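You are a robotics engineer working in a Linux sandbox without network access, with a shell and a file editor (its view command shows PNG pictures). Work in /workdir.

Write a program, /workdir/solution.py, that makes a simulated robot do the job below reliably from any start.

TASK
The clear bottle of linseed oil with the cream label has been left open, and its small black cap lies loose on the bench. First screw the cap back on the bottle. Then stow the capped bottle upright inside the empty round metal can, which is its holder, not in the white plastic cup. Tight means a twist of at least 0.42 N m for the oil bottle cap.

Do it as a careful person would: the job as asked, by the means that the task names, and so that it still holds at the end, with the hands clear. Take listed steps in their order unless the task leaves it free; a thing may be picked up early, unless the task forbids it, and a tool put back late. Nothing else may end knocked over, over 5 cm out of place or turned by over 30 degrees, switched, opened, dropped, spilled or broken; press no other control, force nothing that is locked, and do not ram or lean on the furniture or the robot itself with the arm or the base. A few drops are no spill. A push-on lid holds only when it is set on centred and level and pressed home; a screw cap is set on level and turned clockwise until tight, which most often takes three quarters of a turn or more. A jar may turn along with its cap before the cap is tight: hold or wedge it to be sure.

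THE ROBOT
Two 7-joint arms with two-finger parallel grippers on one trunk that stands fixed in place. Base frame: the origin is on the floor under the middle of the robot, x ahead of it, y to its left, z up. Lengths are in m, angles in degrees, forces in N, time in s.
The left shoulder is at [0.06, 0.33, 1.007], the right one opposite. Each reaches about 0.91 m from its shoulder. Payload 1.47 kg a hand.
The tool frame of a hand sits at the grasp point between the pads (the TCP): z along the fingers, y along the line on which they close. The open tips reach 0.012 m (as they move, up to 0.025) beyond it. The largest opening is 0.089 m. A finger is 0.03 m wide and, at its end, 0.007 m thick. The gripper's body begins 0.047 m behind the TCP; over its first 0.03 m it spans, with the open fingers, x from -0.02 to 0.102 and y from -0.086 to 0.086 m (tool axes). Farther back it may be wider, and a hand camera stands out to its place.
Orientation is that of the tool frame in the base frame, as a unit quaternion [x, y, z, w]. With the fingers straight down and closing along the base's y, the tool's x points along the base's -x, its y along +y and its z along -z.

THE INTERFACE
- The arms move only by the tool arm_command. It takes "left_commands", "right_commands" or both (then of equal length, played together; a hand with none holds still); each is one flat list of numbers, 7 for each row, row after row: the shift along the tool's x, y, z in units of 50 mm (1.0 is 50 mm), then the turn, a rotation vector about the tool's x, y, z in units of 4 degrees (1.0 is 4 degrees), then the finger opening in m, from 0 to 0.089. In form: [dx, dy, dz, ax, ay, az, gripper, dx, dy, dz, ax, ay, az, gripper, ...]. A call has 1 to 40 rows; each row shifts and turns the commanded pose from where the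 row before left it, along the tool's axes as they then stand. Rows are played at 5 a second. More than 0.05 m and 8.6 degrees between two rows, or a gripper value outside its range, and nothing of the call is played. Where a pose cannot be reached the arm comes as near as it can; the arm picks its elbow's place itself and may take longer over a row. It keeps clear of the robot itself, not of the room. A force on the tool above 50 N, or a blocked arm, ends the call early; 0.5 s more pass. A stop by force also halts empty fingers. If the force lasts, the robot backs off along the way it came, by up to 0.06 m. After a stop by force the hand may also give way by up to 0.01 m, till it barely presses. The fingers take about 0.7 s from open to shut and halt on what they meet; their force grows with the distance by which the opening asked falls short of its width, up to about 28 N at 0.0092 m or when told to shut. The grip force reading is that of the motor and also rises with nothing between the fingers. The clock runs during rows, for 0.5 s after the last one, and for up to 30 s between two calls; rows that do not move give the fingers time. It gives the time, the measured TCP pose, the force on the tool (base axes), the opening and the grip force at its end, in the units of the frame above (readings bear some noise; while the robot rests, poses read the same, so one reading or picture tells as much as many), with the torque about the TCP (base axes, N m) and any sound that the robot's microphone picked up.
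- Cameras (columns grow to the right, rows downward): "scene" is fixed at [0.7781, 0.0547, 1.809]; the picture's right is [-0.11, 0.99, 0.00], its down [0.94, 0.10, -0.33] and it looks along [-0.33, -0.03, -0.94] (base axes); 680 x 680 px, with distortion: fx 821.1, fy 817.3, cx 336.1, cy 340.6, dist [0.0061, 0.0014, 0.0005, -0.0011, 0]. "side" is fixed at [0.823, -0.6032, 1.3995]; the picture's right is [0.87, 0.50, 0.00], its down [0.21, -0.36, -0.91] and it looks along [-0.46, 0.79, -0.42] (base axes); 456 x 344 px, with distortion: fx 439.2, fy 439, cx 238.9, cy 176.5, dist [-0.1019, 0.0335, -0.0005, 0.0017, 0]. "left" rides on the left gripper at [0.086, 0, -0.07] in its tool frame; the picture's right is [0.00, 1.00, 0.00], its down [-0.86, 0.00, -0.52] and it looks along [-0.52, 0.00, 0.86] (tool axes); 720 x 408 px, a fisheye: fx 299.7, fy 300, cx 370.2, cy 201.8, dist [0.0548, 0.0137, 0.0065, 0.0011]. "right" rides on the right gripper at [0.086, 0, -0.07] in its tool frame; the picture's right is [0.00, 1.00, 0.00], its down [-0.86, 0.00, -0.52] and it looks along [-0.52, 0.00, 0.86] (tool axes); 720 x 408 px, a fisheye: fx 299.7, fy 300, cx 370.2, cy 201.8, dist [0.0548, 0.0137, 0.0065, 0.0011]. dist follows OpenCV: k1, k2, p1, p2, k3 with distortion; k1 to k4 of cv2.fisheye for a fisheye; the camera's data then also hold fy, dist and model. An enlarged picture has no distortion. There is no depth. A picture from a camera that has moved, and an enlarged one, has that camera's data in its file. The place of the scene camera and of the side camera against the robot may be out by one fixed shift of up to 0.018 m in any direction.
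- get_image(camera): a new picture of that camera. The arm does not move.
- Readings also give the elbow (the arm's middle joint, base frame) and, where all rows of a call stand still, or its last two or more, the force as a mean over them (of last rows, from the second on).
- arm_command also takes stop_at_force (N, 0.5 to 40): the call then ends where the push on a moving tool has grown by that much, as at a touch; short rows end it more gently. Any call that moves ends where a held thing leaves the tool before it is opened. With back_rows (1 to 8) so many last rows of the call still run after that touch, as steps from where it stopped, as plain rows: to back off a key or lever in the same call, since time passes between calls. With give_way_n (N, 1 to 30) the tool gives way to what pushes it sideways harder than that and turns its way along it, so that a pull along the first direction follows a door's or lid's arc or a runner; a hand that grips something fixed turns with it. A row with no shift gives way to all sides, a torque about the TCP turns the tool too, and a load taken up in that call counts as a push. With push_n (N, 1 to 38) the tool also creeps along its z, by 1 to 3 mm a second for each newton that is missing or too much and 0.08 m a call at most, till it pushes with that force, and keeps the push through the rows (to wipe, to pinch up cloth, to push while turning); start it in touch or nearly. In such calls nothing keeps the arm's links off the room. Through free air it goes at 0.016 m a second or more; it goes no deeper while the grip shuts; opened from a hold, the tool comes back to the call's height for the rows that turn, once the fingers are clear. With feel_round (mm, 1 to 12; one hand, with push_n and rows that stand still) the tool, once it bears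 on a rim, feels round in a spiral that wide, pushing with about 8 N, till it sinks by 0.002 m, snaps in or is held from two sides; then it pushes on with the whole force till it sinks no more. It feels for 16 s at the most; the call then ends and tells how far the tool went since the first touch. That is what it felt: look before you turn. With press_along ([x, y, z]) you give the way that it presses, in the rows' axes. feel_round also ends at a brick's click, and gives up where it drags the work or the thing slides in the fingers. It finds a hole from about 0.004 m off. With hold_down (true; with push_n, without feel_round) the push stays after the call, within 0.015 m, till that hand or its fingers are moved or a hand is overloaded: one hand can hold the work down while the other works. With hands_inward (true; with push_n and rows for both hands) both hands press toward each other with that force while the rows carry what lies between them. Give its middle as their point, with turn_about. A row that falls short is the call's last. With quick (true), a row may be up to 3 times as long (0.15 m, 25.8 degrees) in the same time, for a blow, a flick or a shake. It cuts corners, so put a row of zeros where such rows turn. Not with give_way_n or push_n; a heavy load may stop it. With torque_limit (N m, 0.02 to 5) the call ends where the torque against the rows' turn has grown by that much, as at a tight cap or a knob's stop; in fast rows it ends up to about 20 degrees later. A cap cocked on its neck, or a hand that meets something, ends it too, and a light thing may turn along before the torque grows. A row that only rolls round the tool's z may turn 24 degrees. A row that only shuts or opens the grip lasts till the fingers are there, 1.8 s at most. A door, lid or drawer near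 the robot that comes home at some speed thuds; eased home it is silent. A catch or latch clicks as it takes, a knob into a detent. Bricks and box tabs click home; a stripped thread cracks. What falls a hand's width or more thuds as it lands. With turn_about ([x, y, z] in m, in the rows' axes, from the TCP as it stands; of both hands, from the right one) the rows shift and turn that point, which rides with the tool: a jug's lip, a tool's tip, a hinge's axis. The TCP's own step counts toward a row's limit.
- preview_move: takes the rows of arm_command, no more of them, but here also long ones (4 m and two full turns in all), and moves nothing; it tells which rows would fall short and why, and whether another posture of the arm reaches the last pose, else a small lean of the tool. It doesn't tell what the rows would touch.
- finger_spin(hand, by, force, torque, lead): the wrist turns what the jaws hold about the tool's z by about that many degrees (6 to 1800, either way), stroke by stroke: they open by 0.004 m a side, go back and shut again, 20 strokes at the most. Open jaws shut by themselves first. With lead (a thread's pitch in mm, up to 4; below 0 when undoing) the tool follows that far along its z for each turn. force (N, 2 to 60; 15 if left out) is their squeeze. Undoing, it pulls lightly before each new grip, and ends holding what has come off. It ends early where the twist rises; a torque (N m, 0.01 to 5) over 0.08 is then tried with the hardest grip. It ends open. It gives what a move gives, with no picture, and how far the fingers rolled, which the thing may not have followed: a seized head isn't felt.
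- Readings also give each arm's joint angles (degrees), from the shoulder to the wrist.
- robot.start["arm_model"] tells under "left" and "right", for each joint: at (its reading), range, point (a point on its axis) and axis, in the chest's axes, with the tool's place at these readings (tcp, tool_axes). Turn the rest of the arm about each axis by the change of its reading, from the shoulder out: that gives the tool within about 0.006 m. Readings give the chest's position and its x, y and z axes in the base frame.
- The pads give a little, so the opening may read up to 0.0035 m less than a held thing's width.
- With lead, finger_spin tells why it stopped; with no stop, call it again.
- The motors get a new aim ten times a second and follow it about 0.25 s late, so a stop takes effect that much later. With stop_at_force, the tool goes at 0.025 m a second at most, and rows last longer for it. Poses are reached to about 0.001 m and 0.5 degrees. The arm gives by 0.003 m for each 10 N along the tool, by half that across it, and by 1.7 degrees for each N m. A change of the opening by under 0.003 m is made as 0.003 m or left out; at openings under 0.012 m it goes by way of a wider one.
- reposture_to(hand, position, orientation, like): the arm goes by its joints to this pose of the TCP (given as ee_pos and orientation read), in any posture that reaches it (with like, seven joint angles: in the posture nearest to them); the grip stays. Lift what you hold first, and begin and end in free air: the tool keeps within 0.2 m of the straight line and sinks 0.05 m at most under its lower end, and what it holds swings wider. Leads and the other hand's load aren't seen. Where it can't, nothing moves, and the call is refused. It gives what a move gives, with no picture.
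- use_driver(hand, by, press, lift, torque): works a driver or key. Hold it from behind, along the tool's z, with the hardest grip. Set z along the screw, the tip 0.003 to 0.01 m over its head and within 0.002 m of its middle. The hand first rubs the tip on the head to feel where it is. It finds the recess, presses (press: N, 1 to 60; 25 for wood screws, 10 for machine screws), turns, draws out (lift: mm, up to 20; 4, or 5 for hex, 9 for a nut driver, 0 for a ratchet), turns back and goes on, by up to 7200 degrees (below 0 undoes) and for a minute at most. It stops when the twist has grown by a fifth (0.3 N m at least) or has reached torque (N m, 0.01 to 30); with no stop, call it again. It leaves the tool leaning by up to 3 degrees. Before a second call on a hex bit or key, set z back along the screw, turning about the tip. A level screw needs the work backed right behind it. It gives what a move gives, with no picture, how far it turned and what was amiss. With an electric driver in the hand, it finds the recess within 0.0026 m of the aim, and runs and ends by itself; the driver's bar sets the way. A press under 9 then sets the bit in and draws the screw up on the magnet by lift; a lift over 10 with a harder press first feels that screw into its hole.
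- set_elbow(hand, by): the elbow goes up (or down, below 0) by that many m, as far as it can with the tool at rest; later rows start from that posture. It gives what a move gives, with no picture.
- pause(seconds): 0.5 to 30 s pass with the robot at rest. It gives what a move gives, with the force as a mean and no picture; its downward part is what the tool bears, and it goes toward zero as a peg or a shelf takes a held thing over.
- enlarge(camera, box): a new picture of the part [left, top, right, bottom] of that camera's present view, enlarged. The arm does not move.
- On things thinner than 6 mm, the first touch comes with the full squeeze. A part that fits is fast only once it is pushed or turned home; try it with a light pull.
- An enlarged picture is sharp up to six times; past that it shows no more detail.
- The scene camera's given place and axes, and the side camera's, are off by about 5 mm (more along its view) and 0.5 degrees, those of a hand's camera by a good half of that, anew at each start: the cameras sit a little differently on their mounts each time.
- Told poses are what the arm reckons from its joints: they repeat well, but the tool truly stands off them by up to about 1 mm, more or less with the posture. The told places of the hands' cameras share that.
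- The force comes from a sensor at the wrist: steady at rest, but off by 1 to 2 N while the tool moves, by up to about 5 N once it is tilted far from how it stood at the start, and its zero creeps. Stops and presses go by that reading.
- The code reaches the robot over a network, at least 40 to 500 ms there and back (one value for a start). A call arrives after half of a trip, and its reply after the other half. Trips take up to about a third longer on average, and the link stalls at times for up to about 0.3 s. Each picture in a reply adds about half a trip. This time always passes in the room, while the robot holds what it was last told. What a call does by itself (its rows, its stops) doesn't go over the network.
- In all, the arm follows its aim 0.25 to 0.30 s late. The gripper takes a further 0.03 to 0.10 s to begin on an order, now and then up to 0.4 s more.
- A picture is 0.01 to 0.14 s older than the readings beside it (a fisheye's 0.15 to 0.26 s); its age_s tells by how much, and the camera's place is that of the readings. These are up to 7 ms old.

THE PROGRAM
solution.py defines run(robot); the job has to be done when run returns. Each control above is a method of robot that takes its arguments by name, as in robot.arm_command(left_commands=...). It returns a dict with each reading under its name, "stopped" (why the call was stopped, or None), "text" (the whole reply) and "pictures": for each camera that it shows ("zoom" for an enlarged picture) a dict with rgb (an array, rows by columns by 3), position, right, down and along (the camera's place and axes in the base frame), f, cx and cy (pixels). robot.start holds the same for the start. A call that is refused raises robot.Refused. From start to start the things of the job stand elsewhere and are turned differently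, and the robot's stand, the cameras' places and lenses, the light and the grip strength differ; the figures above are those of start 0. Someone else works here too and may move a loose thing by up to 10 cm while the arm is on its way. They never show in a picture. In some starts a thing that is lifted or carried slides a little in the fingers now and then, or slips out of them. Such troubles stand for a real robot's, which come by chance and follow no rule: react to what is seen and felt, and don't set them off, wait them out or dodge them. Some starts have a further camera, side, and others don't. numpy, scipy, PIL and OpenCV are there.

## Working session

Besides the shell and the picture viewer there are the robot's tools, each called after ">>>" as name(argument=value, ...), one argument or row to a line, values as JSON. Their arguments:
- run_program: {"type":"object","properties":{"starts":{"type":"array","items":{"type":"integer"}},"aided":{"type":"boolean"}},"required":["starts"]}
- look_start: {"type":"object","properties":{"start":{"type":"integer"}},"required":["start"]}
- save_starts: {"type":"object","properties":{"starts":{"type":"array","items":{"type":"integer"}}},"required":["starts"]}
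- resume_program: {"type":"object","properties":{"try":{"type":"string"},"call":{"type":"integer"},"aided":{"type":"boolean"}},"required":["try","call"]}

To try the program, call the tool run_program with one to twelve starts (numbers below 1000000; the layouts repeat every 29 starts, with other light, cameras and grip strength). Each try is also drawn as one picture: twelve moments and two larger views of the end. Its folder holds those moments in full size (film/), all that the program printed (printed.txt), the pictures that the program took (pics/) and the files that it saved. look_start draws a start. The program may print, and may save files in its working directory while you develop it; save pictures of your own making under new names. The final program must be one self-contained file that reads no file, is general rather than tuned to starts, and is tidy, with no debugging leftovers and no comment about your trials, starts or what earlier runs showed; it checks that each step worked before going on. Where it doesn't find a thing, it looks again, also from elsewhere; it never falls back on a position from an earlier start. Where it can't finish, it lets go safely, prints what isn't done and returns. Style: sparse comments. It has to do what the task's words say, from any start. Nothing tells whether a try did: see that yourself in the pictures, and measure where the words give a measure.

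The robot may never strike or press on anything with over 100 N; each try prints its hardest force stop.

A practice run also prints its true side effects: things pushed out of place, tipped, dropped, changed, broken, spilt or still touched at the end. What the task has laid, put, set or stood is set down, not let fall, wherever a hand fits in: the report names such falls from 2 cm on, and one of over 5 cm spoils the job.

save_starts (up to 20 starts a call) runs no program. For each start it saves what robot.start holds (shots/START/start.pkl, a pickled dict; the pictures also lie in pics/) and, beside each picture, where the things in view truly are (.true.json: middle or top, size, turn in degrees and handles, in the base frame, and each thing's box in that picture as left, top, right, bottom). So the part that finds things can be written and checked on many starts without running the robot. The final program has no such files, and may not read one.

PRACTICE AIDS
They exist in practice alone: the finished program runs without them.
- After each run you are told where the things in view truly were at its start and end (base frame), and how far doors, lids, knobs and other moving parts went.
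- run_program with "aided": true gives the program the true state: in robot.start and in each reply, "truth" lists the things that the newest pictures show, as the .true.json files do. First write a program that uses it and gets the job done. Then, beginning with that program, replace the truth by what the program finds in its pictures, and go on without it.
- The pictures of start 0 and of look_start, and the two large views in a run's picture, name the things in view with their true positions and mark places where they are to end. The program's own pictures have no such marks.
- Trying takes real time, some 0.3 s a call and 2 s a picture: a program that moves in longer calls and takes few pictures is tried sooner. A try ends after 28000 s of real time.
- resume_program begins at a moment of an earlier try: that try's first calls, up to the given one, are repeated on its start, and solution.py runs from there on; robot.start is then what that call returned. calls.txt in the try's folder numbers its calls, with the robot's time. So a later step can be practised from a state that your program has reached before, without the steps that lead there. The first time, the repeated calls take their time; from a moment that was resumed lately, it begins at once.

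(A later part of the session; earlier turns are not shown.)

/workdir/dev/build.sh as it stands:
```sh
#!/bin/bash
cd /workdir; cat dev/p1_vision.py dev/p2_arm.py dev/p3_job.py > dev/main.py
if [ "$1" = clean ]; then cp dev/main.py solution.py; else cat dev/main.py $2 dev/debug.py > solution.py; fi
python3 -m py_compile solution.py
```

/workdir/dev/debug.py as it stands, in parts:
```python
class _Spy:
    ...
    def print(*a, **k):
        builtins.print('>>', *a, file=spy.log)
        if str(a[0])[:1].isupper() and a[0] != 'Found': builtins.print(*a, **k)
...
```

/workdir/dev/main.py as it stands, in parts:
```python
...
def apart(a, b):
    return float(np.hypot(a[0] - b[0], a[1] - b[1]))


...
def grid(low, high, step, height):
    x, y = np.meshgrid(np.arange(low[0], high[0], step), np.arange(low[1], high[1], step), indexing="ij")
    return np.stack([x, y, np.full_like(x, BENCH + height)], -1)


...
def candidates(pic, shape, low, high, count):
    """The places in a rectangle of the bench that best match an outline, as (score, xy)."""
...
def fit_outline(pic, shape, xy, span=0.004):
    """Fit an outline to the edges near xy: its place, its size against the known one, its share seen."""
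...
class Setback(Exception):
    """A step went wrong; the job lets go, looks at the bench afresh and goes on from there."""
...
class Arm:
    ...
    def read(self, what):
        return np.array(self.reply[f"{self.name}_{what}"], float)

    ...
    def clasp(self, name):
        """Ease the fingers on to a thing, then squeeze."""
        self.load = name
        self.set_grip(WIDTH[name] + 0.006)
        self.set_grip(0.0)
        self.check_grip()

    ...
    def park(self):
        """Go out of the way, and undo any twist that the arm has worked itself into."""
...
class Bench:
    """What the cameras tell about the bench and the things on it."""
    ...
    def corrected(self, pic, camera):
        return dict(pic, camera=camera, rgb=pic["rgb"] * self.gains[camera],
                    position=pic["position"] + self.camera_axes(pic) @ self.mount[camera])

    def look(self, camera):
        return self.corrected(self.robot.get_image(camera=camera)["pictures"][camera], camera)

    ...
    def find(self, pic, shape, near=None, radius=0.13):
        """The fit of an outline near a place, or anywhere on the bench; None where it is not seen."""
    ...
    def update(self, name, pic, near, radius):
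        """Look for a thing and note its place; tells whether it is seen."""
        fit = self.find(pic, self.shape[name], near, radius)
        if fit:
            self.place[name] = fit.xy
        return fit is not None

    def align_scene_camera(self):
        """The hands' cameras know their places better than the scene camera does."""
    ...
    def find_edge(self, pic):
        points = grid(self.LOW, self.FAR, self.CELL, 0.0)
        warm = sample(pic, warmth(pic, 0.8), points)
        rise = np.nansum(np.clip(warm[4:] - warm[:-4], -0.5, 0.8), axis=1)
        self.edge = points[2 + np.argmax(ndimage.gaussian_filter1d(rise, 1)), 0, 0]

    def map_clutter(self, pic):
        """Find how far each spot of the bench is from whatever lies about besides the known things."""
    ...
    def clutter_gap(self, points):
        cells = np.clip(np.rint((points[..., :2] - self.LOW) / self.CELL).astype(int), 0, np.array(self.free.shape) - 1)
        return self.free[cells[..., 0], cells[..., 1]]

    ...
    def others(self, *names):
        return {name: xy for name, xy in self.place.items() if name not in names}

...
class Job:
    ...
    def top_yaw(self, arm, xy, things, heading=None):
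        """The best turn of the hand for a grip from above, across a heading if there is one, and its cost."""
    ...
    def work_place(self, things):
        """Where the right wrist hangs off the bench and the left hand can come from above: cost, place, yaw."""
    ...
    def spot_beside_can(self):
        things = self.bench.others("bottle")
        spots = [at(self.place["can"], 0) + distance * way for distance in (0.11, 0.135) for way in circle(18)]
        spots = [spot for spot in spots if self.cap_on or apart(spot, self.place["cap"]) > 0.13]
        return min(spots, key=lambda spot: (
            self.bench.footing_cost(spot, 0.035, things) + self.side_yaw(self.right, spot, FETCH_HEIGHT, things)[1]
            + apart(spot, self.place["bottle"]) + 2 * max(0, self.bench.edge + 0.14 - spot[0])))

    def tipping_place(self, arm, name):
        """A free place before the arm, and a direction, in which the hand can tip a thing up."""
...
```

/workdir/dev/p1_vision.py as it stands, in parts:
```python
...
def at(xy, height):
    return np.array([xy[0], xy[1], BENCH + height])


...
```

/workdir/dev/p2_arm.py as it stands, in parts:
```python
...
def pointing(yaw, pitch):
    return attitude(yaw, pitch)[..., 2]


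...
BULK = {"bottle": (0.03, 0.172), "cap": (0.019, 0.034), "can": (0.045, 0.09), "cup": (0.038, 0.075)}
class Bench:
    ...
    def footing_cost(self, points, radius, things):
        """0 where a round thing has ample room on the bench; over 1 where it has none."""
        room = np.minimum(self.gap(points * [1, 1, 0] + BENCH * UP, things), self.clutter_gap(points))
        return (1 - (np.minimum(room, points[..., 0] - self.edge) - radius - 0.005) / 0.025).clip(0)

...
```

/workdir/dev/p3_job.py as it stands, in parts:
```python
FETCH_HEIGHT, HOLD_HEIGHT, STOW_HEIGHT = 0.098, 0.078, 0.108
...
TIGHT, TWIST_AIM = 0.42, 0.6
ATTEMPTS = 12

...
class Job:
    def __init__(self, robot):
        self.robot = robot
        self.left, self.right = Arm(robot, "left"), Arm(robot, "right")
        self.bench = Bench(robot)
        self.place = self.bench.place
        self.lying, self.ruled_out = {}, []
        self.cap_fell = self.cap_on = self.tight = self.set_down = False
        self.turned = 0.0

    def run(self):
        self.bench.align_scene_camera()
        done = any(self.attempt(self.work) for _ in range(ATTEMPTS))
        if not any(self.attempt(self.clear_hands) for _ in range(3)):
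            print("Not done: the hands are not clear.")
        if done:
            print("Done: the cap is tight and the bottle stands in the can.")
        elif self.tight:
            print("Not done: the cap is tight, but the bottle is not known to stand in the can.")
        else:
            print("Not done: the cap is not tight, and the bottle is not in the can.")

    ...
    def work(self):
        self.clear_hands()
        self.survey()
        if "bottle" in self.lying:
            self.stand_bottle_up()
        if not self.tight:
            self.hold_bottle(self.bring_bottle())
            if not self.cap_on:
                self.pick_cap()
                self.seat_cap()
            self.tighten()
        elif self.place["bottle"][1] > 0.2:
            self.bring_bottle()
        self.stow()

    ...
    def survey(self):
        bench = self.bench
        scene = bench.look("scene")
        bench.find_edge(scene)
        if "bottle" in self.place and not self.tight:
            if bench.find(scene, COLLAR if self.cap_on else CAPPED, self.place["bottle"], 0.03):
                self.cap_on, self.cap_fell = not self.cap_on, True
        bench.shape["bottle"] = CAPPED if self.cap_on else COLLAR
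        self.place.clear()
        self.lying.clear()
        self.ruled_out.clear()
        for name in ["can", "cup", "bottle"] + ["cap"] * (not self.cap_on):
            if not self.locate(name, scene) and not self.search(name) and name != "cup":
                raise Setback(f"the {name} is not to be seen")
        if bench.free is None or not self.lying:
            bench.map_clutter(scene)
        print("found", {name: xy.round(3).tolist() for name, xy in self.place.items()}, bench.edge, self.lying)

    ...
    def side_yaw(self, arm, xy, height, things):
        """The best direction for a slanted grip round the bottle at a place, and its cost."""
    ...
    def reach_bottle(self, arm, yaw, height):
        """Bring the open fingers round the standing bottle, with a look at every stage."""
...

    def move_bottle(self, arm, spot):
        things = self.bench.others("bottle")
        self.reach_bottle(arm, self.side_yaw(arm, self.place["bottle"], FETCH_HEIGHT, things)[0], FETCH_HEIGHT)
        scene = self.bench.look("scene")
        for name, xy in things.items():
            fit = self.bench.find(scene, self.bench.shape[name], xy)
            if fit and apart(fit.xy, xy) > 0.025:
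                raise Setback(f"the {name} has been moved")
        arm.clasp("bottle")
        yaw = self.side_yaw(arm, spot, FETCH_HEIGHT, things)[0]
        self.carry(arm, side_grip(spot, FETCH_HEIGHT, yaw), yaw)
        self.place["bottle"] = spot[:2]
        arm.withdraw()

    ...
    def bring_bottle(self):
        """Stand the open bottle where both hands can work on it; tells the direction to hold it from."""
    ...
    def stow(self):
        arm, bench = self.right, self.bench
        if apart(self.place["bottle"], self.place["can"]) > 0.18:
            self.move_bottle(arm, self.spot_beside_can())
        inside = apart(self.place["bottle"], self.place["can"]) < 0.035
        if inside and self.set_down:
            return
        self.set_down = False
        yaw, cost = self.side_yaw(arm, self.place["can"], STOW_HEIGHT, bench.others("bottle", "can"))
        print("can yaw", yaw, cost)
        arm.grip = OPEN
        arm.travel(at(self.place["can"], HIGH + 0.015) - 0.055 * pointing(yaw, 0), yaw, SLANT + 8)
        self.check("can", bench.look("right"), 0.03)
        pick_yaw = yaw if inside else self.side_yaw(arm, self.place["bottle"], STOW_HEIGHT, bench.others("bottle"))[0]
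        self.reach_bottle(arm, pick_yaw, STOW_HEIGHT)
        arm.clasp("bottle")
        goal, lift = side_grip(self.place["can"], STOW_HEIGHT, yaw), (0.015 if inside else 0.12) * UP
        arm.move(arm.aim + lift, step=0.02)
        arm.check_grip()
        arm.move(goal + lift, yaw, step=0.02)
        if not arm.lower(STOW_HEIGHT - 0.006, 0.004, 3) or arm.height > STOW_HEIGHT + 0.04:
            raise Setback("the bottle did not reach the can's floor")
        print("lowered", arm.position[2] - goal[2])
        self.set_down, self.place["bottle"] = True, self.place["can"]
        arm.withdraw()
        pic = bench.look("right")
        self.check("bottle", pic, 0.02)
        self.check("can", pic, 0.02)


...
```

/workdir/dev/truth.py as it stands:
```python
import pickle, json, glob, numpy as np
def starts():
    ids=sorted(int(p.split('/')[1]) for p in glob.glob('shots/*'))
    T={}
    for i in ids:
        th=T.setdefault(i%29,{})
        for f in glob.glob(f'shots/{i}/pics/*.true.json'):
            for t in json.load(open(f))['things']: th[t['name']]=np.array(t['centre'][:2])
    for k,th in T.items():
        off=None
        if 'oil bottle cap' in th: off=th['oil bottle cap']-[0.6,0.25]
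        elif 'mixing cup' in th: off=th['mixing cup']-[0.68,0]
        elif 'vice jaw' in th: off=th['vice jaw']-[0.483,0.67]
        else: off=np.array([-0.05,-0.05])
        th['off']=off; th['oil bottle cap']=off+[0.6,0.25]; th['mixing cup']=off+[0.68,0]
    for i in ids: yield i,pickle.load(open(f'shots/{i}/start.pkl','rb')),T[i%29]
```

```bash
cd /workdir; grep -h "left the tool" runs/02[12]_*/log.txt runs/03[3-6]*/log.txt | grep -v ">>" | sed 's/q\[[^]]*\]//; s/the commanded pose[^#]*//' | cut -c1-260; cat dev/slides.py; python3 dev/slides.py runs/02[12]_* | cut -c1-200 | head -60; grep -c Setback runs/02[12]_*/log.txt | tr '\n' ' '
```

```text
62 move<seat_cap  t93.7 l [0.5994,0.2005,1.1128] F[0.1,0.0,0.0] w0.0 g22.9  heard: thud | stopped in row 7 (left hand): the held thing left the tool; #cap[0.61,0.187,0.888]^0
185 move<stow  t288.0 r [0.6132,-0.2819,1.064] F[0.8,0.5,-2.7] w0.0331 g28.1  stopped in row 5 (right hand): the held thing left the tool; #bottle[0.617,-0.282,0.969]^0 #cap[0.617,-0.282,1.049]^0
102 move<stow  t151.9 r [0.4902,0.0754,1.058] F[-0.7,0.2,0.7] w0.0332 g27.4  stopped in row 5 (right hand): the held thing left the tool; #bottle[0.495,0.08,0.964]^0 #cap[0.495,0.08,1.044]^0
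125 move<stow  t177.6 r [0.4919,0.0762,1.056] F[-1.1,-0.1,-1.5] w0.0332 g28.0  stopped in row 4 (right hand): the held thing left the tool; #bottle[0.492,0.081,0.968]^2 #cap[0.495,0.079,1.047]^2
68 move<seat_cap  t105.9 l [0.5499,0.252,1.1154] F[-0.2,0.4,0.1] w0.0 g23.2  heard: thud | stopped in row 7 (left hand): the held thing left the tool; #cap[0.562,0.208,0.897]^90
121 move<carry<stand_bottle_up  t172.9 l [0.5436,0.1502,1.0092] F[0.2,-0.2,-0.2] w0.012 g2.9  stopped in row 11 (left hand): the held thing left the tool; #bottle[0.511,0.16,0.91]^90 #cap[0.516,0.24,0.91]^90
150 move<carry<stand_bottle_up  t205.1 l [0.508,0.1551,0.9848] F[-0.4,-0.1,0.1] w0.0 g22.4  stopped in row 9 (left hand): the held thing left the tool; #bottle[0.524,0.16,0.91]^90 #cap[0.528,0.24,0.91]^90
180 move<carry<stand_bottle_up  t239.2 l [0.5244,0.1543,0.9872] F[-0.4,0.0,-0.5] w0.0 g20.9  stopped in row 9 (left hand): the held thing left the tool; #bottle[0.55,0.17,0.91]^90 #cap[0.556,0.249,0.91]^90
207 move<carry<stand_bottle_up  t272.3 l [0.5478,0.1637,0.9639] F[-0.1,-0.2,-0.1] w0.0 g22.3  stopped in row 6 (left hand): the held thing left the tool; #bottle[0.546,0.17,0.909]^90 #cap[0.554,0.25,0.909]^90
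import sys,re,numpy as np
for d in sys.argv[1:]:
    pos={}; out=[]
    for l in open(d+'/log.txt'):
        for k,v,t in re.findall(r'#(\w+)\[([^\]]*)\]\^(\w+)',l):
            pos[k]=(np.array(eval(v)),t)
        m=re.match(r'(\d+) (\S+)\s+t(\S+) ([lr]) \[([^\]]*)\] F\[([^\]]*)\] w(\S+) g(\S+)',l)
        if m and float(m[8])>15 and ('carry' in m[2] or 'seat' in m[2] or 'stow' in m[2] or 'set_grip' in m[2] or 'lift' in m[2]) and 'hold_bottle' not in m[2]:
            k='cap' if 'cap' in m[2] else 'bottle'
            if k not in pos: continue
            o=pos[k][0]-np.array(eval(m[5]))
            if 'set_grip' in m[2]: out.append(f"\n   {m[4]} {k}:")
            out.append(f"{m[1]}({np.hypot(*o[:2])*1000:.0f},{o[2]*1000:.0f},^{pos[k][1]},w{float(m[7])*1000:.1f})")
    print(d,' '.join(out))
runs/021_start1 
   l cap: 19(2,-18,^0,w33.5) 20(2,-18,^0,w33.5) 21(1,-18,^0,w33.5) 22(2,-18,^0,w33.5) 23(2,-18,^0,w33.5) 
   l bottle: 39(5,-17,^0,w58.4) 40(4,-17,^0,w58.4) 41(22,-26,^1,w58.4) 42(22,-25,^1,w58.4) 43(22,-25,^1,w58.4) 
   l cap: 75(1,-18,^0,w33.5) 76(1,-18,^0,w33.5) 77(1,-18,^1,w33.5) 81(1,-18,^1,w33.5) 82(1,-18,^1,w33.5) 84(1,-18,^0,w33.5) 
   r bottle: 113(5,-27,^0,w59.5) 114(6,-27,^0,w59.5) 115(6,-26,^0,w59.5) 117(5,-27,^1,w59.5) 118(6,-27,^1,w59.5)
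runs/021_start13 
   l bottle: 25(8,-16,^0,w59.7) 26(8,-16,^0,w59.7) 27(15,-25,^5,w60.3) 28(16,-25,^5,w60.3) 29(16,-25,^5,w60.3) 
   l cap: 61(0,-18,^0,w33.6) 62(17,-225,^0,w0.0) 
   l bottle: 90(5,-16,^0,w59.7) 92(4,-24,^0,w59.7) 93(5,-24,^0,w59.7) 94(5,-24,^0,w59.7) 
   l cap: 126(2,-19,^0,w33.1) 127(2,-18,^0,w33.1) 128(2,-18,^0,w33.1) 132(2,-18,^0,w33.1) 133(3,-18,^0,w33.1) 135(2,-18,^0,w33.1) 
   r bottle: 166(4,-17,^0,w58.9) 167(4,-16,^0,w58.9) 168(3,-17,^0,w58.0) 169(4,-17,^0,w58.0) 170(3,-17,^0,w58.0) 
   r bottle: 184(4,-27,^0,w58.0) 185(4,-95,^0,w33.1) 
   r bottle: 207(5,-26,^0,w57.7) 208(5,-26,^0,w57.7) 209(5,-26,^0,w57.7) 210(5,-26,^0,w57.7)
runs/021_start14 
   l bottle: 25(3,-16,^0,w59.2) 26(3,-16,^0,w59.2) 27(4,-16,^0,w59.2) 28(3,-16,^0,w59.2) 29(4,-15,^0,w59.2) 
   l cap: 61(2,-19,^0,w33.6) 62(3,-18,^0,w32.9) 63(2,-16,^0,w32.9) 67(2,-16,^0,w32.9) 68(2,-15,^0,w32.9) 
   l cap: 76(1,-17,^0,w33.1) 
   r bottle: 104(3,-16,^0,w57.6) 105(4,-17,^0,w57.6) 106(3,-16,^0,w57.6) 107(3,-16,^0,w57.6) 108(3,-16,^0,w57.6) 
   r bottle: 122(5,-26,^0,w59.5) 123(5,-26,^0,w59.5) 124(5,-26,^0,w59.5) 125(5,-26,^0,w59.5)
runs/021_start15 
   l bottle: 21(3,-17,^0,w58.0) 22(2,-17,^0,w58.0) 23(3,-17,^0,w58.0) 24(2,-17,^0,w58.0) 25(3,-17,^0,w58.0) 
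   l cap: 57(2,-18,^0,w33.7) 58(2,-19,^0,w33.7) 59(2,-18,^0,w33.7) 63(2,-18,^0,w33.7) 64(2,-18,^0,w33.7) 66(2,-18,^0,w33.7) 
   r bottle: 94(3,-17,^0,w59.7) 95(3,-17,^0,w59.7) 96(3,-17,^0,w59.7) 97(3,-17,^0,w59.7) 98(3,-17,^0,w59.7) 
   r bottle: 112(5,-26,^0,w59.7) 113(5,-26,^0,w59.7) 114(5,-26,^0,w59.7) 115(5,-26,^0,w59.7)
runs/021_start16 
   l bottle: 27(3,-17,^0,w59.1) 28(2,-18,^0,w59.1) 29(3,-17,^0,w59.1) 30(2,-17,^0,w59.1) 31(2,-17,^0,w59.1) 
   l cap: 67(1,-19,^0,w33.6) 68(1,-18,^0,w33.6) 69(1,-18,^1,w33.6) 73(1,-19,^1,w33.6) 74(0,-19,^1,w33.6) 76(1,-18,^0,w33.6) 
   r bottle: 106(3,-17,^0,w59.6) 107(4,-18,^0,w59.6) 108(9,-25,^1,w57.5) 109(10,-25,^0,w58.0) 110(9,-25,^1,w58.0) 
   r bottle: 124(3,-26,^0,w58.0) 125(3,-27,^0,w58.0) 126(4,-26,^0,w58.0) 127(4,-26,^0,w58.0)
runs/021_start17 
   l bottle: 27(3,-17,^0,w58.5) 28(3,-16,^0,w58.5) 29(3,-16,^0,w58.5) 30(4,-17,^0,w58.5) 31(3,-17,^0,w58.5) 
   l cap: 63(2,-18,^0,w33.6) 64(2,-18,^0,w33.6) 65(2,-18,^0,w33.3) 69(2,-18,^0,w33.3) 70(3,-18,^0,w33.3) 72(2,-18,^1,w33.3) 
   r bottle: 101(4,-14,^0,w57.7) 102(4,-14,^0,w57.7) 103(4,-14,^0,w57.7) 104(4,-14,^0,w57.7) 105(4,-14,^0,w57.7) 
   r bottle: 119(5,-26,^0,w57.7) 120(5,-26,^0,w57.7) 121(5,-35,^5,w57.7) 122(5,-36,^5,w57.7)
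runs/021_start18 
   l bottle: 23(2,-15,^0,w59.2) 24(3,-15,^0,w59.2) 25(2,-15,^0,w59.2) 26(2,-16,^0,w59.2) 27(2,-15,^0,w59.2) 
   l cap: 63(0,-19,^0,w33.1) 64(1,-19,^0,w33.1) 65(1,-19,^0,w33.1) 69(1,-18,^0,w33.1) 70(0,-19,^0,w33.1) 72(0,-18,^0,w33.1) 
   r bottle: 100(7,-26,^0,w59.6) 101(8,-26,^0,w59.6) 102(7,-26,^0,w59.6) 103(7,-26,^0,w59.6)
runs/021_start19 
   l bottle: 23(5,-16,^0,w59.3) 24(5,-16,^0,w59.3) 25(5,-15,^0,w59.3) 26(5,-16,^0,w59.3) 27(4,-16,^0,w59.3) 
   l cap: 59(1,-18,^0,w33.5) 60(1,-18,^0,w33.5) 61(1,-17,^0,w33.5) 65(2,-18,^0,w33.5) 66(1,-17,^0,w33.5) 68(1,-17,^0,w33.5) 
   r bottle: 97(6,-17,^0,w59.3) 98(6,-17,^0,w59.3) 99(7,-17,^0,w59.3) 100(6,-17,^0,w59.3) 101(6,-17,^0,w59.3) 
   r bottle: 115(5,-27,^1,w58.8) 116(5,-26,^0,w58.8) 117(5,-26,^0,w58.8) 118(6,-26,^0,w58.8)
runs/021_start2 
   l bottle: 29(9,-16,^0,w57.6) 30(9,-16,^0,w57.6) 31(9,-20,^1,w57.6) 32(9,-20,^1,w57.6) 33(9,-21,^1,w57.6) 
   l cap: 69(1,-18,^0,w33.6) 70(1,-19,^0,w33.6) 71(1,-19,^0,w33.6) 75(1,-18,^0,w33.1) 76(1,-18,^0,w33.1) 
   r bottle: 105(3,-28,^0,w59.3) 106(3,-27,^0,w59.3) 107(2,-27,^0,w58.8) 108(2,-28,^0,w58.8)
runs/021_start4 
   l bottle: 23(5,-16,^0,w58.0) 24(5,-16,^0,w58.0) 25(5,-16,^0,w58.0) 26(6,-15,^0,w58.0) 27(5,-16,^0,w58.0) 
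   l cap: 59(2,-19,^0,w33.7) 60(2,-19,^0,w33.7) 61(2,-19,^0,w33.7) 65(2,-19,^0,w33.7) 66(2,-19,^0,w33.7) 68(2,-19,^0,w33.7) 
   r bottle: 99(4,-17,^0,w58.0) 100(4,-16,^0,w58.0) 101(8,-25,^1,w58.8) 102(9,-24,^0,w58.8) 103(9,-24,^0,w58.8) 
   r bottle: 117(4,-27,^0,w58.8) 118(4,-27,^0,w58.8) 119(3,-27,^1,w58.0) 120(3,-27,^1,w58.0)
runs/021_start6 
   l bottle: 25(2,-17,^0,w58.8) 26(2,-16,^0,w58.8) 27(1,-16,^0,w58.8) 28(2,-16,^0,w58.8) 29(1,-17,^0,w58.8) 
   l cap: 65(0,-18,^0,w33.2) 66(0,-13,^1,w32.8) 67(1,-13,^1,w32.8) 
   l cap: 119(1,-17,^0,w33.2) 120(1,-17,^0,w33.2) 121(1,-17,^0,w33.2) 125(1,-18,^0,w33.2) 126(1,-17,^0,w33.2) 128(0,-17,^0,w33.2) 
   r bottle: 157(5,-16,^0,w58.4) 158(5,-15,^0,w58.4) 159(5,-16,^0,w58.4) 160(5,-16,^1,w58.4) 161(6,-16,^0,w58.4) 
   r bottle: 175(5,-25,^0,w59.6) 176(5,-26,^0,w59.6) 177(5,-26,^0,w59.6) 178(5,-25,^0,w59.6)
runs/021_start7 
   l bottle: 21(7,-16,^0,w59.6) 22(7,-16,^0,w59.6) 23(7,-16,^0,w59.6) 24(7,-16,^0,w59.6) 25(7,-16,^0,w59.6) 
runs/021_start1/log.txt:0 runs/021_start13/log.txt:2 runs/021_start14/log.txt:0 runs/021_start15/log.txt:0 runs/021_start16/log.txt:0 runs/021_start17/log.txt:0 runs/021_start18/log.txt:0 runs/021_start19/log.txt:0 runs/021_start2/log.txt:0 runs/021_start4/log.txt:0 runs/021_start6/log.txt:1 runs/021_start7/log.txt:0 runs/022_start117/log.txt:12 runs/022_start129/log.txt:12 runs/022_start133/log.txt:0 runs/022_start134/log.txt:2 runs/022_start87/log.txt:0 runs/022_start90/log.txt:1 runs/022_start92/log.txt:0 runs/022_start95/log.txt:0 runs/022_start96/log.txt:0 runs/022_start97/log.txt:12 runs/022_start98/log.txt:0 runs/022_start99/log.txt:4 
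```

```bash
cd /workdir; grep -v "enlarge<\|rest<\|look<\|  find" runs/036_start31/log.txt | grep -B22 "^205 " | cut -c1-200; grep -v "enlarge<\|rest<\|look<\|  find" runs/036_start48/log.txt | tail -12 | sed 's/the commanded pose[^#]*//' | cut -c1-300
```

```text
180 move<tip_up<stand_bottle_up  t304.9 l [0.5882,0.2305,0.9858] F[-0.4,0.1,-2.5] w0.0577 g28.2 q[-78,-7,99,148,32,-29,-12]  #bottle[0.59,0.231,0.971]^1 #cap[0.591,0.232,1.051]^1
181 lower<touch_down<tip_up<stand_bottle_up  t307.7 l [0.5885,0.2302,0.9787] F[-0.5,0.3,-0.6] w0.0577 g27.8 q[-83,-9,103,149,28,-30,-6] stopped in row 11 (left hand): the force on the tool changed by 
182 set_grip<let_go<tip_up<stand_bottle_up  t309.1 l [0.5884,0.2302,0.9786] F[-0.4,-0.3,-0.2] w0.0887 g0.0 q[-83,-9,103,149,28,-30,-6]  #bottle[0.59,0.231,0.964]^0 #cap[0.59,0.231,1.044]^0
183 move<withdraw<park<stand_bottle_up  t310.6 l [0.5448,0.2299,1.004] F[-0.3,-0.2,-0.3] w0.0887 g0.1 q[-78,17,114,148,63,-45,-49] 
184 move<withdraw<park<stand_bottle_up  t312.4 l [0.5443,0.2298,1.1147] F[-0.2,-0.2,-0.1] w0.0887 g0.0 q[-84,26,129,129,91,-51,-87] 
185 park<stand_bottle_up  t314.1 l [0.4195,0.3308,1.2093] F[-0.3,-0.2,-0.5] w0.0887 g0.0 q[-90,46,147,112,118,-82,-125] 
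186 untwist<park<stand_bottle_up  t320.7 l [0.42,0.3293,1.2108] F[-0.1,-0.5,-0.2] w0.0887 g0.1 q[0,-53,0,138,0,50,0] 
>> work 0.26 [0.528 0.09 ] 0.0
188 travel<reach_bottle<move_bottle<bring_bottle  t323.6 l [0.539,0.2544,1.1294] F[-0.6,-0.2,-0.1] w0.0887 g0.0 q[32,-33,-23,144,14,14,-31] 
191 move<reach_bottle<move_bottle<bring_bottle  t326.3 l [0.5464,0.2519,1.0021] F[-0.2,0.0,-0.8] w0.0887 g0.0 q[76,-35,-67,158,14,-25,-46] 
193 move<reach_bottle<move_bottle<bring_bottle  t328.4 l [0.5882,0.2325,0.9784] F[-0.3,-0.1,-0.3] w0.0887 g0.0 q[99,-34,-87,151,12,-30,-46] 
196 set_grip<clasp<move_bottle<bring_bottle  t330.4 l [0.5879,0.2325,0.9784] F[-0.4,-0.1,-0.3] w0.0648 g0.0 q[99,-34,-87,151,12,-30,-46] 
197 set_grip<clasp<move_bottle<bring_bottle  t332.3 l [0.5879,0.2329,0.9787] F[-0.2,-0.1,-0.3] w0.0583 g28.0 q[99,-34,-87,151,12,-30,-46]  #bottle[0.59,0.232,0.964]^0 #cap[0.59,0.232,1.044]^0
>> carry 0.0 False [0.55632355 0.16223955 0.98026995] [0.52496936 0.09326536 0.98026995] -47.13501844810539
198 move<carry<move_bottle<bring_bottle  t333.2 l [0.5878,0.2329,0.9861] F[-0.7,-0.2,-2.5] w0.0583 g28.0 q[97,-33,-84,150,12,-28,-45]  #bottle[0.59,0.233,0.972]^0 #cap[0.59,0.233,1.051]^0
199 move<carry<move_bottle<bring_bottle  t335.2 l [0.5568,0.1639,0.9864] F[-0.4,0.1,-2.6] w0.0583 g28.1 q[99,-36,-81,153,8,-26,-46]  #bottle[0.559,0.163,0.972]^0 #cap[0.559,0.163,1.051]^0
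200 move<carry<move_bottle<bring_bottle  t337.1 l [0.5253,0.0944,0.9864] F[-0.3,-0.2,-2.4] w0.0583 g27.5 q[106,-37,-81,153,5,-23,-46]  #bottle[0.527,0.093,0.972]^0 #cap[0.527,0.093,1.051]^0
201 lower<touch_down<carry<move_bottle<bring_bottle  t340.3 l [0.5258,0.0949,0.9786] F[-0.2,-0.3,-0.4] w0.058 g27.9 q[108,-38,-84,153,5,-24,-47] stopped in row 12 (left hand): the force on the tool ch
202 set_grip<let_go<withdraw<move_bottle<bring_bottle  t341.9 l [0.5258,0.0949,0.9786] F[-0.1,0.0,-0.3] w0.0887 g0.0 q[108,-38,-84,153,5,-24,-47] 
203 move<withdraw<move_bottle<bring_bottle  t343.4 l [0.4951,0.127,1.0013] F[-0.2,0.1,-0.3] w0.0887 g0.0 q[88,-41,-68,160,4,-18,-45] 
204 move<withdraw<move_bottle<bring_bottle  t345.2 l [0.4951,0.1272,1.115] F[-0.5,-0.2,-0.5] w0.0887 g0.1 q[66,-41,-42,150,6,3,-35] 
>> can yaw 6.61576033953342 0.0
205 travel<stow<topple_then_stow  t347.5 r [0.4353,-0.0716,1.1294] F[-0.2,0.1,1.0] w0.0887 g0.0 q[-4,-45,40,145,3,22,30] 
218 set_grip<clasp<stow<topple_then_stow  t353.8 r [0.6116,-0.0855,0.9905] F[0.6,-0.9,0.4] w0.0596 g28.1 q[-58,34,84,124,-134,22,106]  #bottle[0.617,-0.083,0.964]^0 #cap[0.617,-0.083,1.044]^0
219 move<stow<topple_then_stow  t356.0 r [0.6107,-0.0851,1.1099] F[0.2,-0.5,-2.0] w0.0596 g27.3 q[-81,13,101,120,-91,3,78]  #bottle[0.615,-0.083,1.083]^0 #cap[0.615,-0.082,1.163]^0
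220 move<stow<topple_then_stow  t358.1 r [0.7163,-0.1702,1.1098] F[0.8,-0.2,-1.7] w0.0596 g27.5 q[-54,26,72,106,-91,13,69]  #bottle[0.721,-0.169,1.084]^0 #cap[0.722,-0.168,1.163]^0
221 lower<stow<topple_then_stow  t365.3 r [0.7172,-0.1703,0.9944] F[0.7,-0.8,0.1] w0.0596 g27.9 q[-48,38,68,108,-128,20,97] stopped in row 32 (right hand): the force on the tool changed by as much as was asked; #bottle[0.723,-0.169,0.968]^0 #cap[0.723,-0.169,1.048]^0
>> lowered 0.004130047501302192
222 set_grip<let_go<withdraw<stow<topple_then_stow  t366.6 r [0.7172,-0.1703,0.9944] F[0.7,-0.6,0.3] w0.0888 g0.0 q[-48,38,68,108,-128,20,97]  #bottle[0.723,-0.17,0.968]^0 #cap[0.723,-0.17,1.048]^0
223 move<withdraw<stow<topple_then_stow  t368.2 r [0.6733,-0.1815,1.0164] F[0.8,-0.6,0.3] w0.0888 g0.0 q[-60,29,76,116,-127,16,103] 
224 move<withdraw<stow<topple_then_stow  t369.7 r [0.6742,-0.1815,1.1141] F[0.7,-0.7,0.6] w0.0888 g0.1 q[-68,11,77,115,-82,1,71] 
228 park<clear_hands  t374.9 r [0.4205,-0.3309,1.21] F[0.8,-0.6,0.5] w0.0888 g0.0 q[-121,69,151,134,-47,68,24] 
229 park<clear_hands  t376.0 r [0.4208,-0.3312,1.2089] F[1.2,-0.6,0.5] w0.0888 g0.1 q[-126,64,156,135,-49,68,37] 
230 untwist<park<clear_hands  t380.8 r [0.421,-0.3301,1.2103] F[0.7,-0.4,0.6] w0.0888 g0.1 q[0,-53,0,138,0,50,0] 
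>> Done: the cap is tight and the bottle stands in the can.
```

```bash
cd /workdir; python3 - <<'EOF'
p='dev/p3_job.py'; s=open(p).read()
s=s.replace('''            self.bring_bottle()
        self.stow()
''','''            self.bring_bottle()
            self.left.park()
        self.stow()
''')
s=s.replace("ATTEMPTS = 12","ATTEMPTS = 16")
s=s.replace("for _ in range(ATTEMPTS))","for _ in range(ATTEMPTS) if self.vain_searches < 2)")
s=s.replace("        self.turned = 0.0\n\n    def run","        self.turned, self.vain_searches = 0.0, 0\n\n    def run")
s=s.replace('''                raise Setback(f"the {name} is not to be seen")
''','''                self.vain_searches += 1
                raise Setback(f"the {name} is not to be seen")
''')
a=s.index("    def move_bottle(self"); b=s.index("        yaw = self.side_yaw(arm, spot, FETCH_HEIGHT, things)[0]")
s=s[:a]+'''    def pick_bottle(self, arm, yaw, height):
        self.reach_bottle(arm, yaw, height)
        scene = self.bench.look("scene")
        for name, xy in self.bench.others("bottle").items():
            fit = self.bench.find(scene, self.bench.shape[name], xy)
            if fit and apart(fit.xy, xy) > 0.03:
                raise Setback(f"the {name} has been moved")
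        arm.clasp("bottle")

    def move_bottle(self, arm, spot):
        things = self.bench.others("bottle")
        self.pick_bottle(arm, self.side_yaw(arm, self.place["bottle"], FETCH_HEIGHT, things)[0], FETCH_HEIGHT)
'''+s[b:]
s=s.replace('''        self.reach_bottle(arm, pick_yaw, STOW_HEIGHT)
        arm.clasp("bottle")
''','''        self.pick_bottle(arm, pick_yaw, STOW_HEIGHT)
''')
open(p,'w').write(s)
EOF
cat > dev/t_static.py <<'EOF'
import sys,os
sys.path.insert(0,'/workdir/dev')
import numpy as np
from main import *
from truth import starts
from multiprocessing import Pool
class R:
    def __init__(s,st): s.start=st
def one(a):
    i,st,T=a
    b=Bench(R(st)); b.align_scene_camera()
    pic=b.corrected(st['pictures']['scene'],'scene')
    out=[]
    for n,tn in (('can','quench can'),('cup','mixing cup'),('bottle','linseed oil bottle'),('cap','oil bottle cap')):
        c=candidates(pic,b.shape[n],b.LOW,b.FAR,6)
        k=[j for j,(sc,xy) in enumerate(c) if apart(xy,T[tn])<0.04]
        f=fit_outline(pic,b.shape[n],c[k[0]][1]) if k else None
        out.append((k[0],c[k[0]][0],apart(f.xy,T[tn]),f.scale,f.share,f.against) if k else (9,0,0,1,0,0))
        b.place[n]=T[tn]
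    cross=[]
    for n,tn in (('can','mixing cup'),('cup','quench can')):
        c=candidates(pic,b.shape[n],T[tn]-0.03,T[tn]+0.03,1)[0]; f=fit_outline(pic,b.shape[n],c[1])
        if c[0]>0.4 and abs(f.scale-1.01)<0.053 and f.share>0.42 and f.against<0.2*f.share: cross.append((i,n,round(c[0],2),np.round(f[1:],2)))
    b.find_edge(pic); b.map_clutter(pic)
    fr=b.clutter_gap(grid((b.edge+0.06,-0.15),(b.edge+0.25,0.3),0.01,0))
    return i,b.edge-T['off'][0],(fr<0.04).mean(),out,cross,np.linalg.norm(b.mount['scene'])
if __name__=='__main__':
    cv2.setNumThreads(1)
    with Pool(os.cpu_count()) as p: res=p.map(one,list(starts()))
    np.set_printoptions(precision=3,suppress=True)
    print('edge',np.percentile([r[1] for r in res],[0,5,50,95,100]))
    print('clutter',np.percentile([r[2] for r in res],[0,50,75,95,100]))
    print('cross',[r[4] for r in res if r[4]]); print('mount',np.percentile([r[5] for r in res],[0,5,50,95,100]))
    for j,n in enumerate(('can','cup','bottle','cap')):
        a=np.array([r[3][j] for r in res]); ok=a[:,0]<9
        print(n,'missing',[r[0] for r in res if r[3][j][0]==9],'not first',[r[0] for r in res if 0<r[3][j][0]<9]); print(np.percentile(a[ok,1:],[0,5,50,95,100],axis=0))
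EOF
dev/build.sh dbg; python3 dev/t_static.py
```

```text
edge [0.46  0.47  0.474 0.48  0.484]
clutter [0. 0. 0. 0. 0.]
cross []
mount [0.001 0.002 0.008 0.016 0.03 ]
can missing [] not first [207, 236]
[[0.481 0.001 0.965 0.597 0.   ]
 [0.656 0.003 0.988 0.694 0.   ]
 [0.997 0.007 1.005 1.    0.   ]
 [1.    0.012 1.022 1.    0.042]
 [1.    0.016 1.043 1.    0.25 ]]
cup missing [] not first []
[[0.873 0.    0.977 0.847 0.   ]
 [0.938 0.001 1.007 0.999 0.   ]
 [0.994 0.004 1.019 1.    0.   ]
 [1.    0.009 1.033 1.    0.   ]
 [1.    0.016 1.04  1.    0.056]]
bottle missing [] not first []
[[0.332 0.    0.924 0.382 0.   ]
 [0.608 0.001 0.948 0.576 0.062]
 [0.907 0.004 1.032 0.778 0.208]
 [0.989 0.008 1.104 0.938 0.424]
 [1.    0.016 1.232 1.    0.618]]
cap missing [] not first []
[[0.996 0.    0.976 0.875 0.   ]
 [0.999 0.001 0.989 0.93  0.   ]
 [1.    0.004 1.01  1.    0.   ]
 [1.    0.009 1.045 1.    0.07 ]
 [1.    0.016 1.058 1.    0.125]]
```

```bash
cd /workdir; python3 - <<'EOF'
p='dev/p3_job.py'; s=open(p).read()
s=s.replace('''            if fit and apart(fit.xy, xy) > 0.03:
''','''            if fit and all(apart(fit.xy, known) > 0.03 for known in [xy] + self.followed_up):
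                self.followed_up.append(fit.xy)
''')
s=s.replace("self.lying, self.ruled_out = {}, []","self.lying, self.ruled_out, self.followed_up = {}, [], []")
open(p,'w').write(s)
EOF
cat > dev/x7.py <<'EOF'


def run(robot):
    j = Job(robot)
    rng = np.random.default_rng(int(abs(robot.start["pictures"]["scene"]["position"][0]) * 1e4))
    def spoil(name):
        for _ in range(500):
            d = rng.uniform(0.02, 0.1) * pointing(rng.uniform(0, 360), 0)[:2]
            xy = j.place[name] + d
            if j.bench.footing_cost(at(xy, 0), BULK[name][0], j.bench.others(name)) < 0.7: break
        print("Spoil", name, d.round(3))
        j.place[name] = xy
    def once(method, name, after=False, when=lambda: True):
        f = getattr(j, method); done = []
        def g(*a, **k):
            go = not done and when()
            if go and not after: done.append(1); spoil(name)
            r = f(*a, **k)
            if go and after: done.append(1); spoil(name)
            return r
        setattr(j, method, g)
    once("move_bottle", "bottle")
    once("hold_bottle", "bottle")
    once("pick_cap", "cap", when=lambda: j.right.load)
    once("stow", "can")
    once("pick_bottle", "can", after=True, when=lambda: j.tight and apart(j.place["can"], j.place["bottle"]) < 0.18)
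    j.run()
EOF
dev/build.sh dbg dev/x7.py
```

```text
(no output)
```

>>> run_program(
  starts=[119,207,129,46,160,59],
  aided=true,
)

```text
start 119: the program ran to its end; ended at 336 s after 275 calls; force stops 0; side effects: none; picture: runs/037_start119/film.png
truly, at the start (base frame, m): linseed oil bottle middle [0.774, 0.171, 0.964], turned -15.0 degrees; quench can middle [0.651, -0.257, 0.925], turned -21.0 degrees; vice screw bar middle [0.358, 0.62, 0.926], turned to 0.0 degrees (shut 0.0, open 200.0); vice jaw middle [0.433, 0.62, 0.95], slid to -0.0 (shut 0.0, open 0.08); mixing cup middle [0.63, -0.05, 0.918], turned 180.0 degrees
truly, at the end (base frame, m): linseed oil bottle middle [0.651, -0.256, 0.968], turned -70.0 degrees; quench can middle [0.651, -0.257, 0.925], turned -21.0 degrees; oil bottle cap middle [0.651, -0.256, 1.048], turned -81.0 degrees; vice jaw middle [0.433, 0.62, 0.95], slid to -0.0 (shut 0.0, open 0.08); cordless drill middle [0.722, -0.496, 0.991], turned -120.0 degrees; vice screw bar middle [0.358, 0.62, 0.926], turned to 0.0 degrees (shut 0.0, open 200.0)
truly, parts that move: vice screw bar turns from 0 (shut) to 200 (open) degrees: 0 at the start, 0 to 0 on the way, 0 at the end; vice jaw slides from 0 (shut) to 80 (open) mm: -0 at the start, -0 to -0 on the way, -0 at the end; left side bench drawer slides from 0 (shut) to 385 (open) mm: 0 at the start, 0 to 0 on the way, 0 at the end
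Spoil bottle [ 0.025 -0.013]
Setback: the bottle is not where it was
Spoil bottle [0.067 0.014]
Setback: the bottle is not where it was
Spoil cap [ 0.013 -0.029]
Setback: the cap is not where it was
Spoil can [0.011 0.071]
Setback: the can has been moved
Spoil can [-0.008  0.026]
Setback: the bottle did not reach the can's floor
Setback: stopped in row 5 (right hand): the held thing left the tool; the commanded pose is now the measured one
Done: the cap is tight and the bottle stands in the can.

start 207: the program ran to its end; ended at 329 s after 249 calls; force stops 0; side effects: none; picture: runs/037_start207/film.png
truly, at the start (base frame, m): linseed oil bottle middle [0.776, 0.147, 0.964], turned 5.0 degrees; quench can middle [0.522, -0.245, 0.925], turned 112.0 degrees; vice screw bar middle [0.408, 0.62, 0.926], turned to 0.0 degrees (shut 0.0, open 200.0); vice jaw middle [0.483, 0.62, 0.95], slid to -0.0 (shut 0.0, open 0.08); mixing cup middle [0.68, -0.05, 0.918], turned -180.0 degrees
truly, at the end (base frame, m): linseed oil bottle middle [0.524, -0.245, 0.968], turned -93.0 degrees; quench can middle [0.522, -0.245, 0.925], turned 112.0 degrees; oil bottle cap middle [0.524, -0.245, 1.048], turned -129.0 degrees; vice jaw middle [0.483, 0.62, 0.95], slid to -0.0 (shut 0.0, open 0.08); vice screw bar middle [0.408, 0.62, 0.926], turned to 0.0 degrees (shut 0.0, open 200.0); cordless drill middle [0.772, -0.496, 0.991], turned -120.0 degrees
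truly, parts that move: vice screw bar turns from 0 (shut) to 200 (open) degrees: 0 at the start, 0 to 0 on the way, 0 at the end; vice jaw slides from 0 (shut) to 80 (open) mm: -0 at the start, -0 to -0 on the way, -0 at the end; left side bench drawer slides from 0 (shut) to 385 (open) mm: 0 at the start, 0 to 0 on the way, 0 at the end
Spoil bottle [ 0.075 -0.049]
Setback: the bottle is not where it was
Spoil bottle [ 0.009 -0.027]
Spoil cap [0.098 0.016]
Setback: the cap is not where it was
Spoil can [0.047 0.003]
Setback: the can has been moved
Spoil can [ 0.041 -0.029]
Setback: the bottle did not reach the can's floor
Done: the cap is tight and the bottle stands in the can.

start 129: the program ran to its end; ended at 380 s after 231 calls; force stops 0; side effects: none; picture: runs/037_start129/film.png
truly, at the start (base frame, m): linseed oil bottle middle [0.743, 0.102, 0.964], turned 68.0 degrees; quench can middle [0.599, -0.411, 0.925], turned -15.0 degrees; oil bottle cap middle [0.6, 0.2, 0.888], turned 180.0 degrees
truly, at the end (base frame, m): linseed oil bottle middle [0.601, -0.412, 0.968], turned -23.0 degrees; quench can middle [0.599, -0.411, 0.925], turned -15.0 degrees; oil bottle cap middle [0.601, -0.412, 1.048], turned -127.0 degrees; vice jaw middle [0.483, 0.62, 0.95], slid to -0.0 (shut 0.0, open 0.08); vice screw bar middle [0.408, 0.62, 0.926], turned to 0.0 degrees (shut 0.0, open 200.0); cordless drill middle [0.772, -0.496, 0.991], turned -120.0 degrees
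truly, parts that move: vice jaw slides from 0 (shut) to 80 (open) mm: -0 at the start, -0 to -0 on the way, -0 at the end; vice screw bar turns from 0 (shut) to 200 (open) degrees: 0 at the start, 0 to 0 on the way, 0 at the end; left side bench drawer slides from 0 (shut) to 385 (open) mm: 0 at the start, 0 to 0 on the way, 0 at the end
Spoil bottle [-0.033 -0.031]
Setback: the bottle is not where it was
Spoil bottle [0.057 0.071]
Setback: the bottle is not where it was
Spoil cap [-0.022 -0.09 ]
Setback: the cap is not where it was
Spoil can [-0.003  0.024]
Spoil can [ 0.041 -0.006]
Setback: the bottle did not reach the can's floor
Done: the cap is tight and the bottle stands in the can.

start 46: the program ran to its end; ended at 313 s after 234 calls; force stops 0; side effects: none; picture: runs/037_start46/film.png
truly, at the start (base frame, m): linseed oil bottle middle [0.667, 0.095, 0.964], turned 177.0 degrees; quench can middle [0.825, -0.275, 0.925], turned -103.0 degrees; mixing cup middle [0.68, -0.05, 0.918], turned 180.0 degrees
truly, at the end (base frame, m): linseed oil bottle middle [0.826, -0.275, 0.968], turned 129.0 degrees; quench can middle [0.825, -0.275, 0.925], turned -103.0 degrees; vice jaw middle [0.483, 0.62, 0.95], slid to -0.0 (shut 0.0, open 0.08); vice screw bar middle [0.408, 0.62, 0.926], turned to 0.0 degrees (shut 0.0, open 200.0); oil bottle cap middle [0.826, -0.275, 1.048], turned -87.0 degrees; cordless drill middle [0.772, -0.496, 0.991], turned -120.0 degrees
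truly, parts that move: vice jaw slides from 0 (shut) to 80 (open) mm: -0 at the start, -0 to -0 on the way, -0 at the end; vice screw bar turns from 0 (shut) to 200 (open) degrees: 0 at the start, 0 to 0 on the way, 0 at the end; left side bench drawer slides from 0 (shut) to 385 (open) mm: 0 at the start, 0 to 0 on the way, 0 at the end
Spoil bottle [-0.011 -0.062]
Setback: the bottle is not where it was
Spoil bottle [-0.021 -0.028]
Spoil cap [-0.011  0.098]
Setback: the cap is not where it was
Spoil can [ 0.065 -0.054]
Setback: the can has been moved
Spoil can [-0.019  0.042]
Setback: the bottle did not reach the can's floor
Done: the cap is tight and the bottle stands in the can.

start 160: the program ran to its end; ended at 355 s after 238 calls; force stops 0; side effects: none; picture: runs/037_start160/film.png
truly, at the start (base frame, m): linseed oil bottle middle [0.627, 0.017, 0.964], turned 44.0 degrees; quench can middle [0.489, -0.343, 0.925], turned 7.0 degrees; oil bottle cap middle [0.55, 0.15, 0.888], turned 180.0 degrees
truly, at the end (base frame, m): linseed oil bottle middle [0.489, -0.342, 0.968], turned -87.0 degrees; quench can middle [0.488, -0.342, 0.925], turned 7.0 degrees; oil bottle cap middle [0.489, -0.342, 1.048], turned -179.0 degrees; vice jaw middle [0.433, 0.57, 0.95], slid to -0.0 (shut 0.0, open 0.08); vice screw bar middle [0.358, 0.57, 0.926], turned to 0.0 degrees (shut 0.0, open 200.0); cordless drill middle [0.722, -0.546, 0.991], turned -120.0 degrees; mixing cup middle [0.63, -0.1, 0.918], turned 180.0 degrees
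truly, parts that move: vice jaw slides from 0 (shut) to 80 (open) mm: -0 at the start, -0 to -0 on the way, -0 at the end; vice screw bar turns from 0 (shut) to 200 (open) degrees: 0 at the start, 0 to 0 on the way, 0 at the end
Spoil bottle [0.041 0.04 ]
Setback: the bottle is not where it was
Spoil bottle [-0.044  0.067]
Setback: the bottle is not where it was
Spoil cap [0.003 0.099]
Setback: the cap is not where it was
Spoil can [0.031 0.027]
Setback: the can has been moved
Spoil can [ 0.025 -0.066]
Setback: the bottle did not reach the can's floor
Done: the cap is tight and the bottle stands in the can.

start 59: the program ran to its end; ended at 333 s after 212 calls; force stops 0; side effects: none; picture: runs/037_start59/film.png
truly, at the start (base frame, m): linseed oil bottle middle [0.793, 0.023, 0.964], turned -132.0 degrees; quench can middle [0.561, -0.036, 0.925], turned -119.0 degrees; oil bottle cap middle [0.6, 0.15, 0.888], turned 180.0 degrees
truly, at the end (base frame, m): linseed oil bottle middle [0.561, -0.037, 0.968], turned -156.0 degrees; quench can middle [0.561, -0.036, 0.925], turned -119.0 degrees; vice jaw middle [0.483, 0.57, 0.95], slid to -0.0 (shut 0.0, open 0.08); oil bottle cap middle [0.561, -0.037, 1.048], turned -161.0 degrees; vice screw bar middle [0.408, 0.57, 0.926], turned to 0.0 degrees (shut 0.0, open 200.0)
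truly, parts that move: vice jaw slides from 0 (shut) to 80 (open) mm: -0 at the start, -0 to -0 on the way, -0 at the end; vice screw bar turns from 0 (shut) to 200 (open) degrees: 0 at the start, 0 to 0 on the way, 0 at the end; left side bench drawer slides from 0 (shut) to 385 (open) mm: 0 at the start, 0 to 0 on the way, 0 at the end; right side bench drawer slides from 0 (shut) to 385 (open) mm: 0 at the start, 0 to 0 on the way, 0 at the end
Spoil bottle [-0.016 -0.013]
Spoil bottle [-0.023  0.026]
Spoil cap [-0.033 -0.024]
Setback: the cap is not where it was
Spoil can [0.053 0.038]
Setback: the can is not where it was
Spoil can [ 0.009 -0.048]
Setback: the bottle did not reach the can's floor
Done: the cap is tight and the bottle stands in the can.
```

```bash
cd /workdir; cat > dev/t_plan3.py <<'EOF'
import sys,os,io,contextlib
sys.path.insert(0,'/workdir/dev')
from main import *
from truth import starts
from multiprocessing import Pool
class R:
    def __init__(s,st): s.start=st
def one(a):
    i,st,T=a
    j=Job(R(st)); b=j.bench
    pic=b.corrected(st['pictures']['scene'],'scene'); b.find_edge(pic)
    b.place.update(can=T['quench can'],cup=T['mixing cup'],bottle=T['linseed oil bottle'],cap=T['oil bottle cap'])
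    b.map_clutter(pic); base=dict(b.place); rng=np.random.default_rng(i); out=[]
    for k in range(30):
        while True:
            P=dict(base)
            P['bottle']=T['off']+[rng.uniform(0.64,0.84),rng.uniform(0.09,0.24)]
            P['can']=T['off']+[rng.uniform(0.52,0.83),rng.uniform(-0.37,0.07)]
            if k>=15:
                n=rng.choice(list(P)); P[n]=P[n]+rng.uniform(0.03,0.1)*pointing(rng.uniform(0,360),0)[:2]
            if all(apart(P[a],P[c])>BULK[a][0]+BULK[c][0]+(0.03 if k<15 else 0.015) for a in P for c in P if a<c) and all(P[a][0]>b.edge+BULK[a][0] for a in P): break
        b.place.clear(); b.place.update(P); c={}
        cost=j.work_place(b.others('bottle'))[0]
        if cost>max(0.9,0.1+j.work_place(b.others('bottle','cap'))[0]):
            c['cap0']=j.top_yaw(j.left,b.place['cap'],b.others('cap'))[1]
            with contextlib.redirect_stdout(io.StringIO()): b.place['cap']=j.tipping_place(j.left,'cap')[0][:2]
        th=b.others('bottle')
        cost,spot,yaw=j.work_place(th); c['work']=cost/1.4
        if spot is not b.place['bottle']:
            arm=min((j.left,j.right),key=lambda arm:j.side_yaw(arm,b.place['bottle'],FETCH_HEIGHT,th)[1]-0.2*arm.side)
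            c['fetch']=j.side_yaw(arm,b.place['bottle'],FETCH_HEIGHT,th)[1]; c['put']=j.side_yaw(arm,spot,FETCH_HEIGHT,th)[1]
            b.place['bottle']=spot
        c['cap']=j.top_yaw(j.left,b.place['cap'],b.others('cap'))[1]
        del b.place['cap']; j.cap_on=True
        if apart(b.place['bottle'],b.place['can'])>0.18:
            c['f2']=j.side_yaw(j.right,b.place['bottle'],FETCH_HEIGHT,b.others('bottle'))[1]
            b.place['bottle']=j.spot_beside_can()[:2]
        c['pick']=j.side_yaw(j.right,b.place['bottle'],STOW_HEIGHT,b.others('bottle'))[1]
        c['can']=j.side_yaw(j.right,b.place['can'],STOW_HEIGHT,b.others('bottle','can'))[1]
        out.append((k>=15,{n:round(float(v),2) for n,v in c.items() if v>1},{n:v.round(2).tolist() for n,v in P.items()},round(b.edge,2)))
    return out
if __name__=='__main__':
    cv2.setNumThreads(1)
    with Pool(os.cpu_count()) as p: res=sum(p.map(one,[s for s in starts() if s[0]<20]),[])
    for m in (False,True):
        r=[x for x in res if x[0]==m]; print('moved',m,len(r),sum(bool(x[1]) for x in r))
        for x in r:
            if x[1]: print('  ',*x[1:])
EOF
python3 dev/t_plan3.py
```

```text
moved False 300 0
moved True 300 1
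   {'work': 1.1} {'can': [0.55, 0.06], 'cup': [0.68, 0.0], 'bottle': [0.82, 0.17], 'cap': [0.6, 0.25]} 0.48
```

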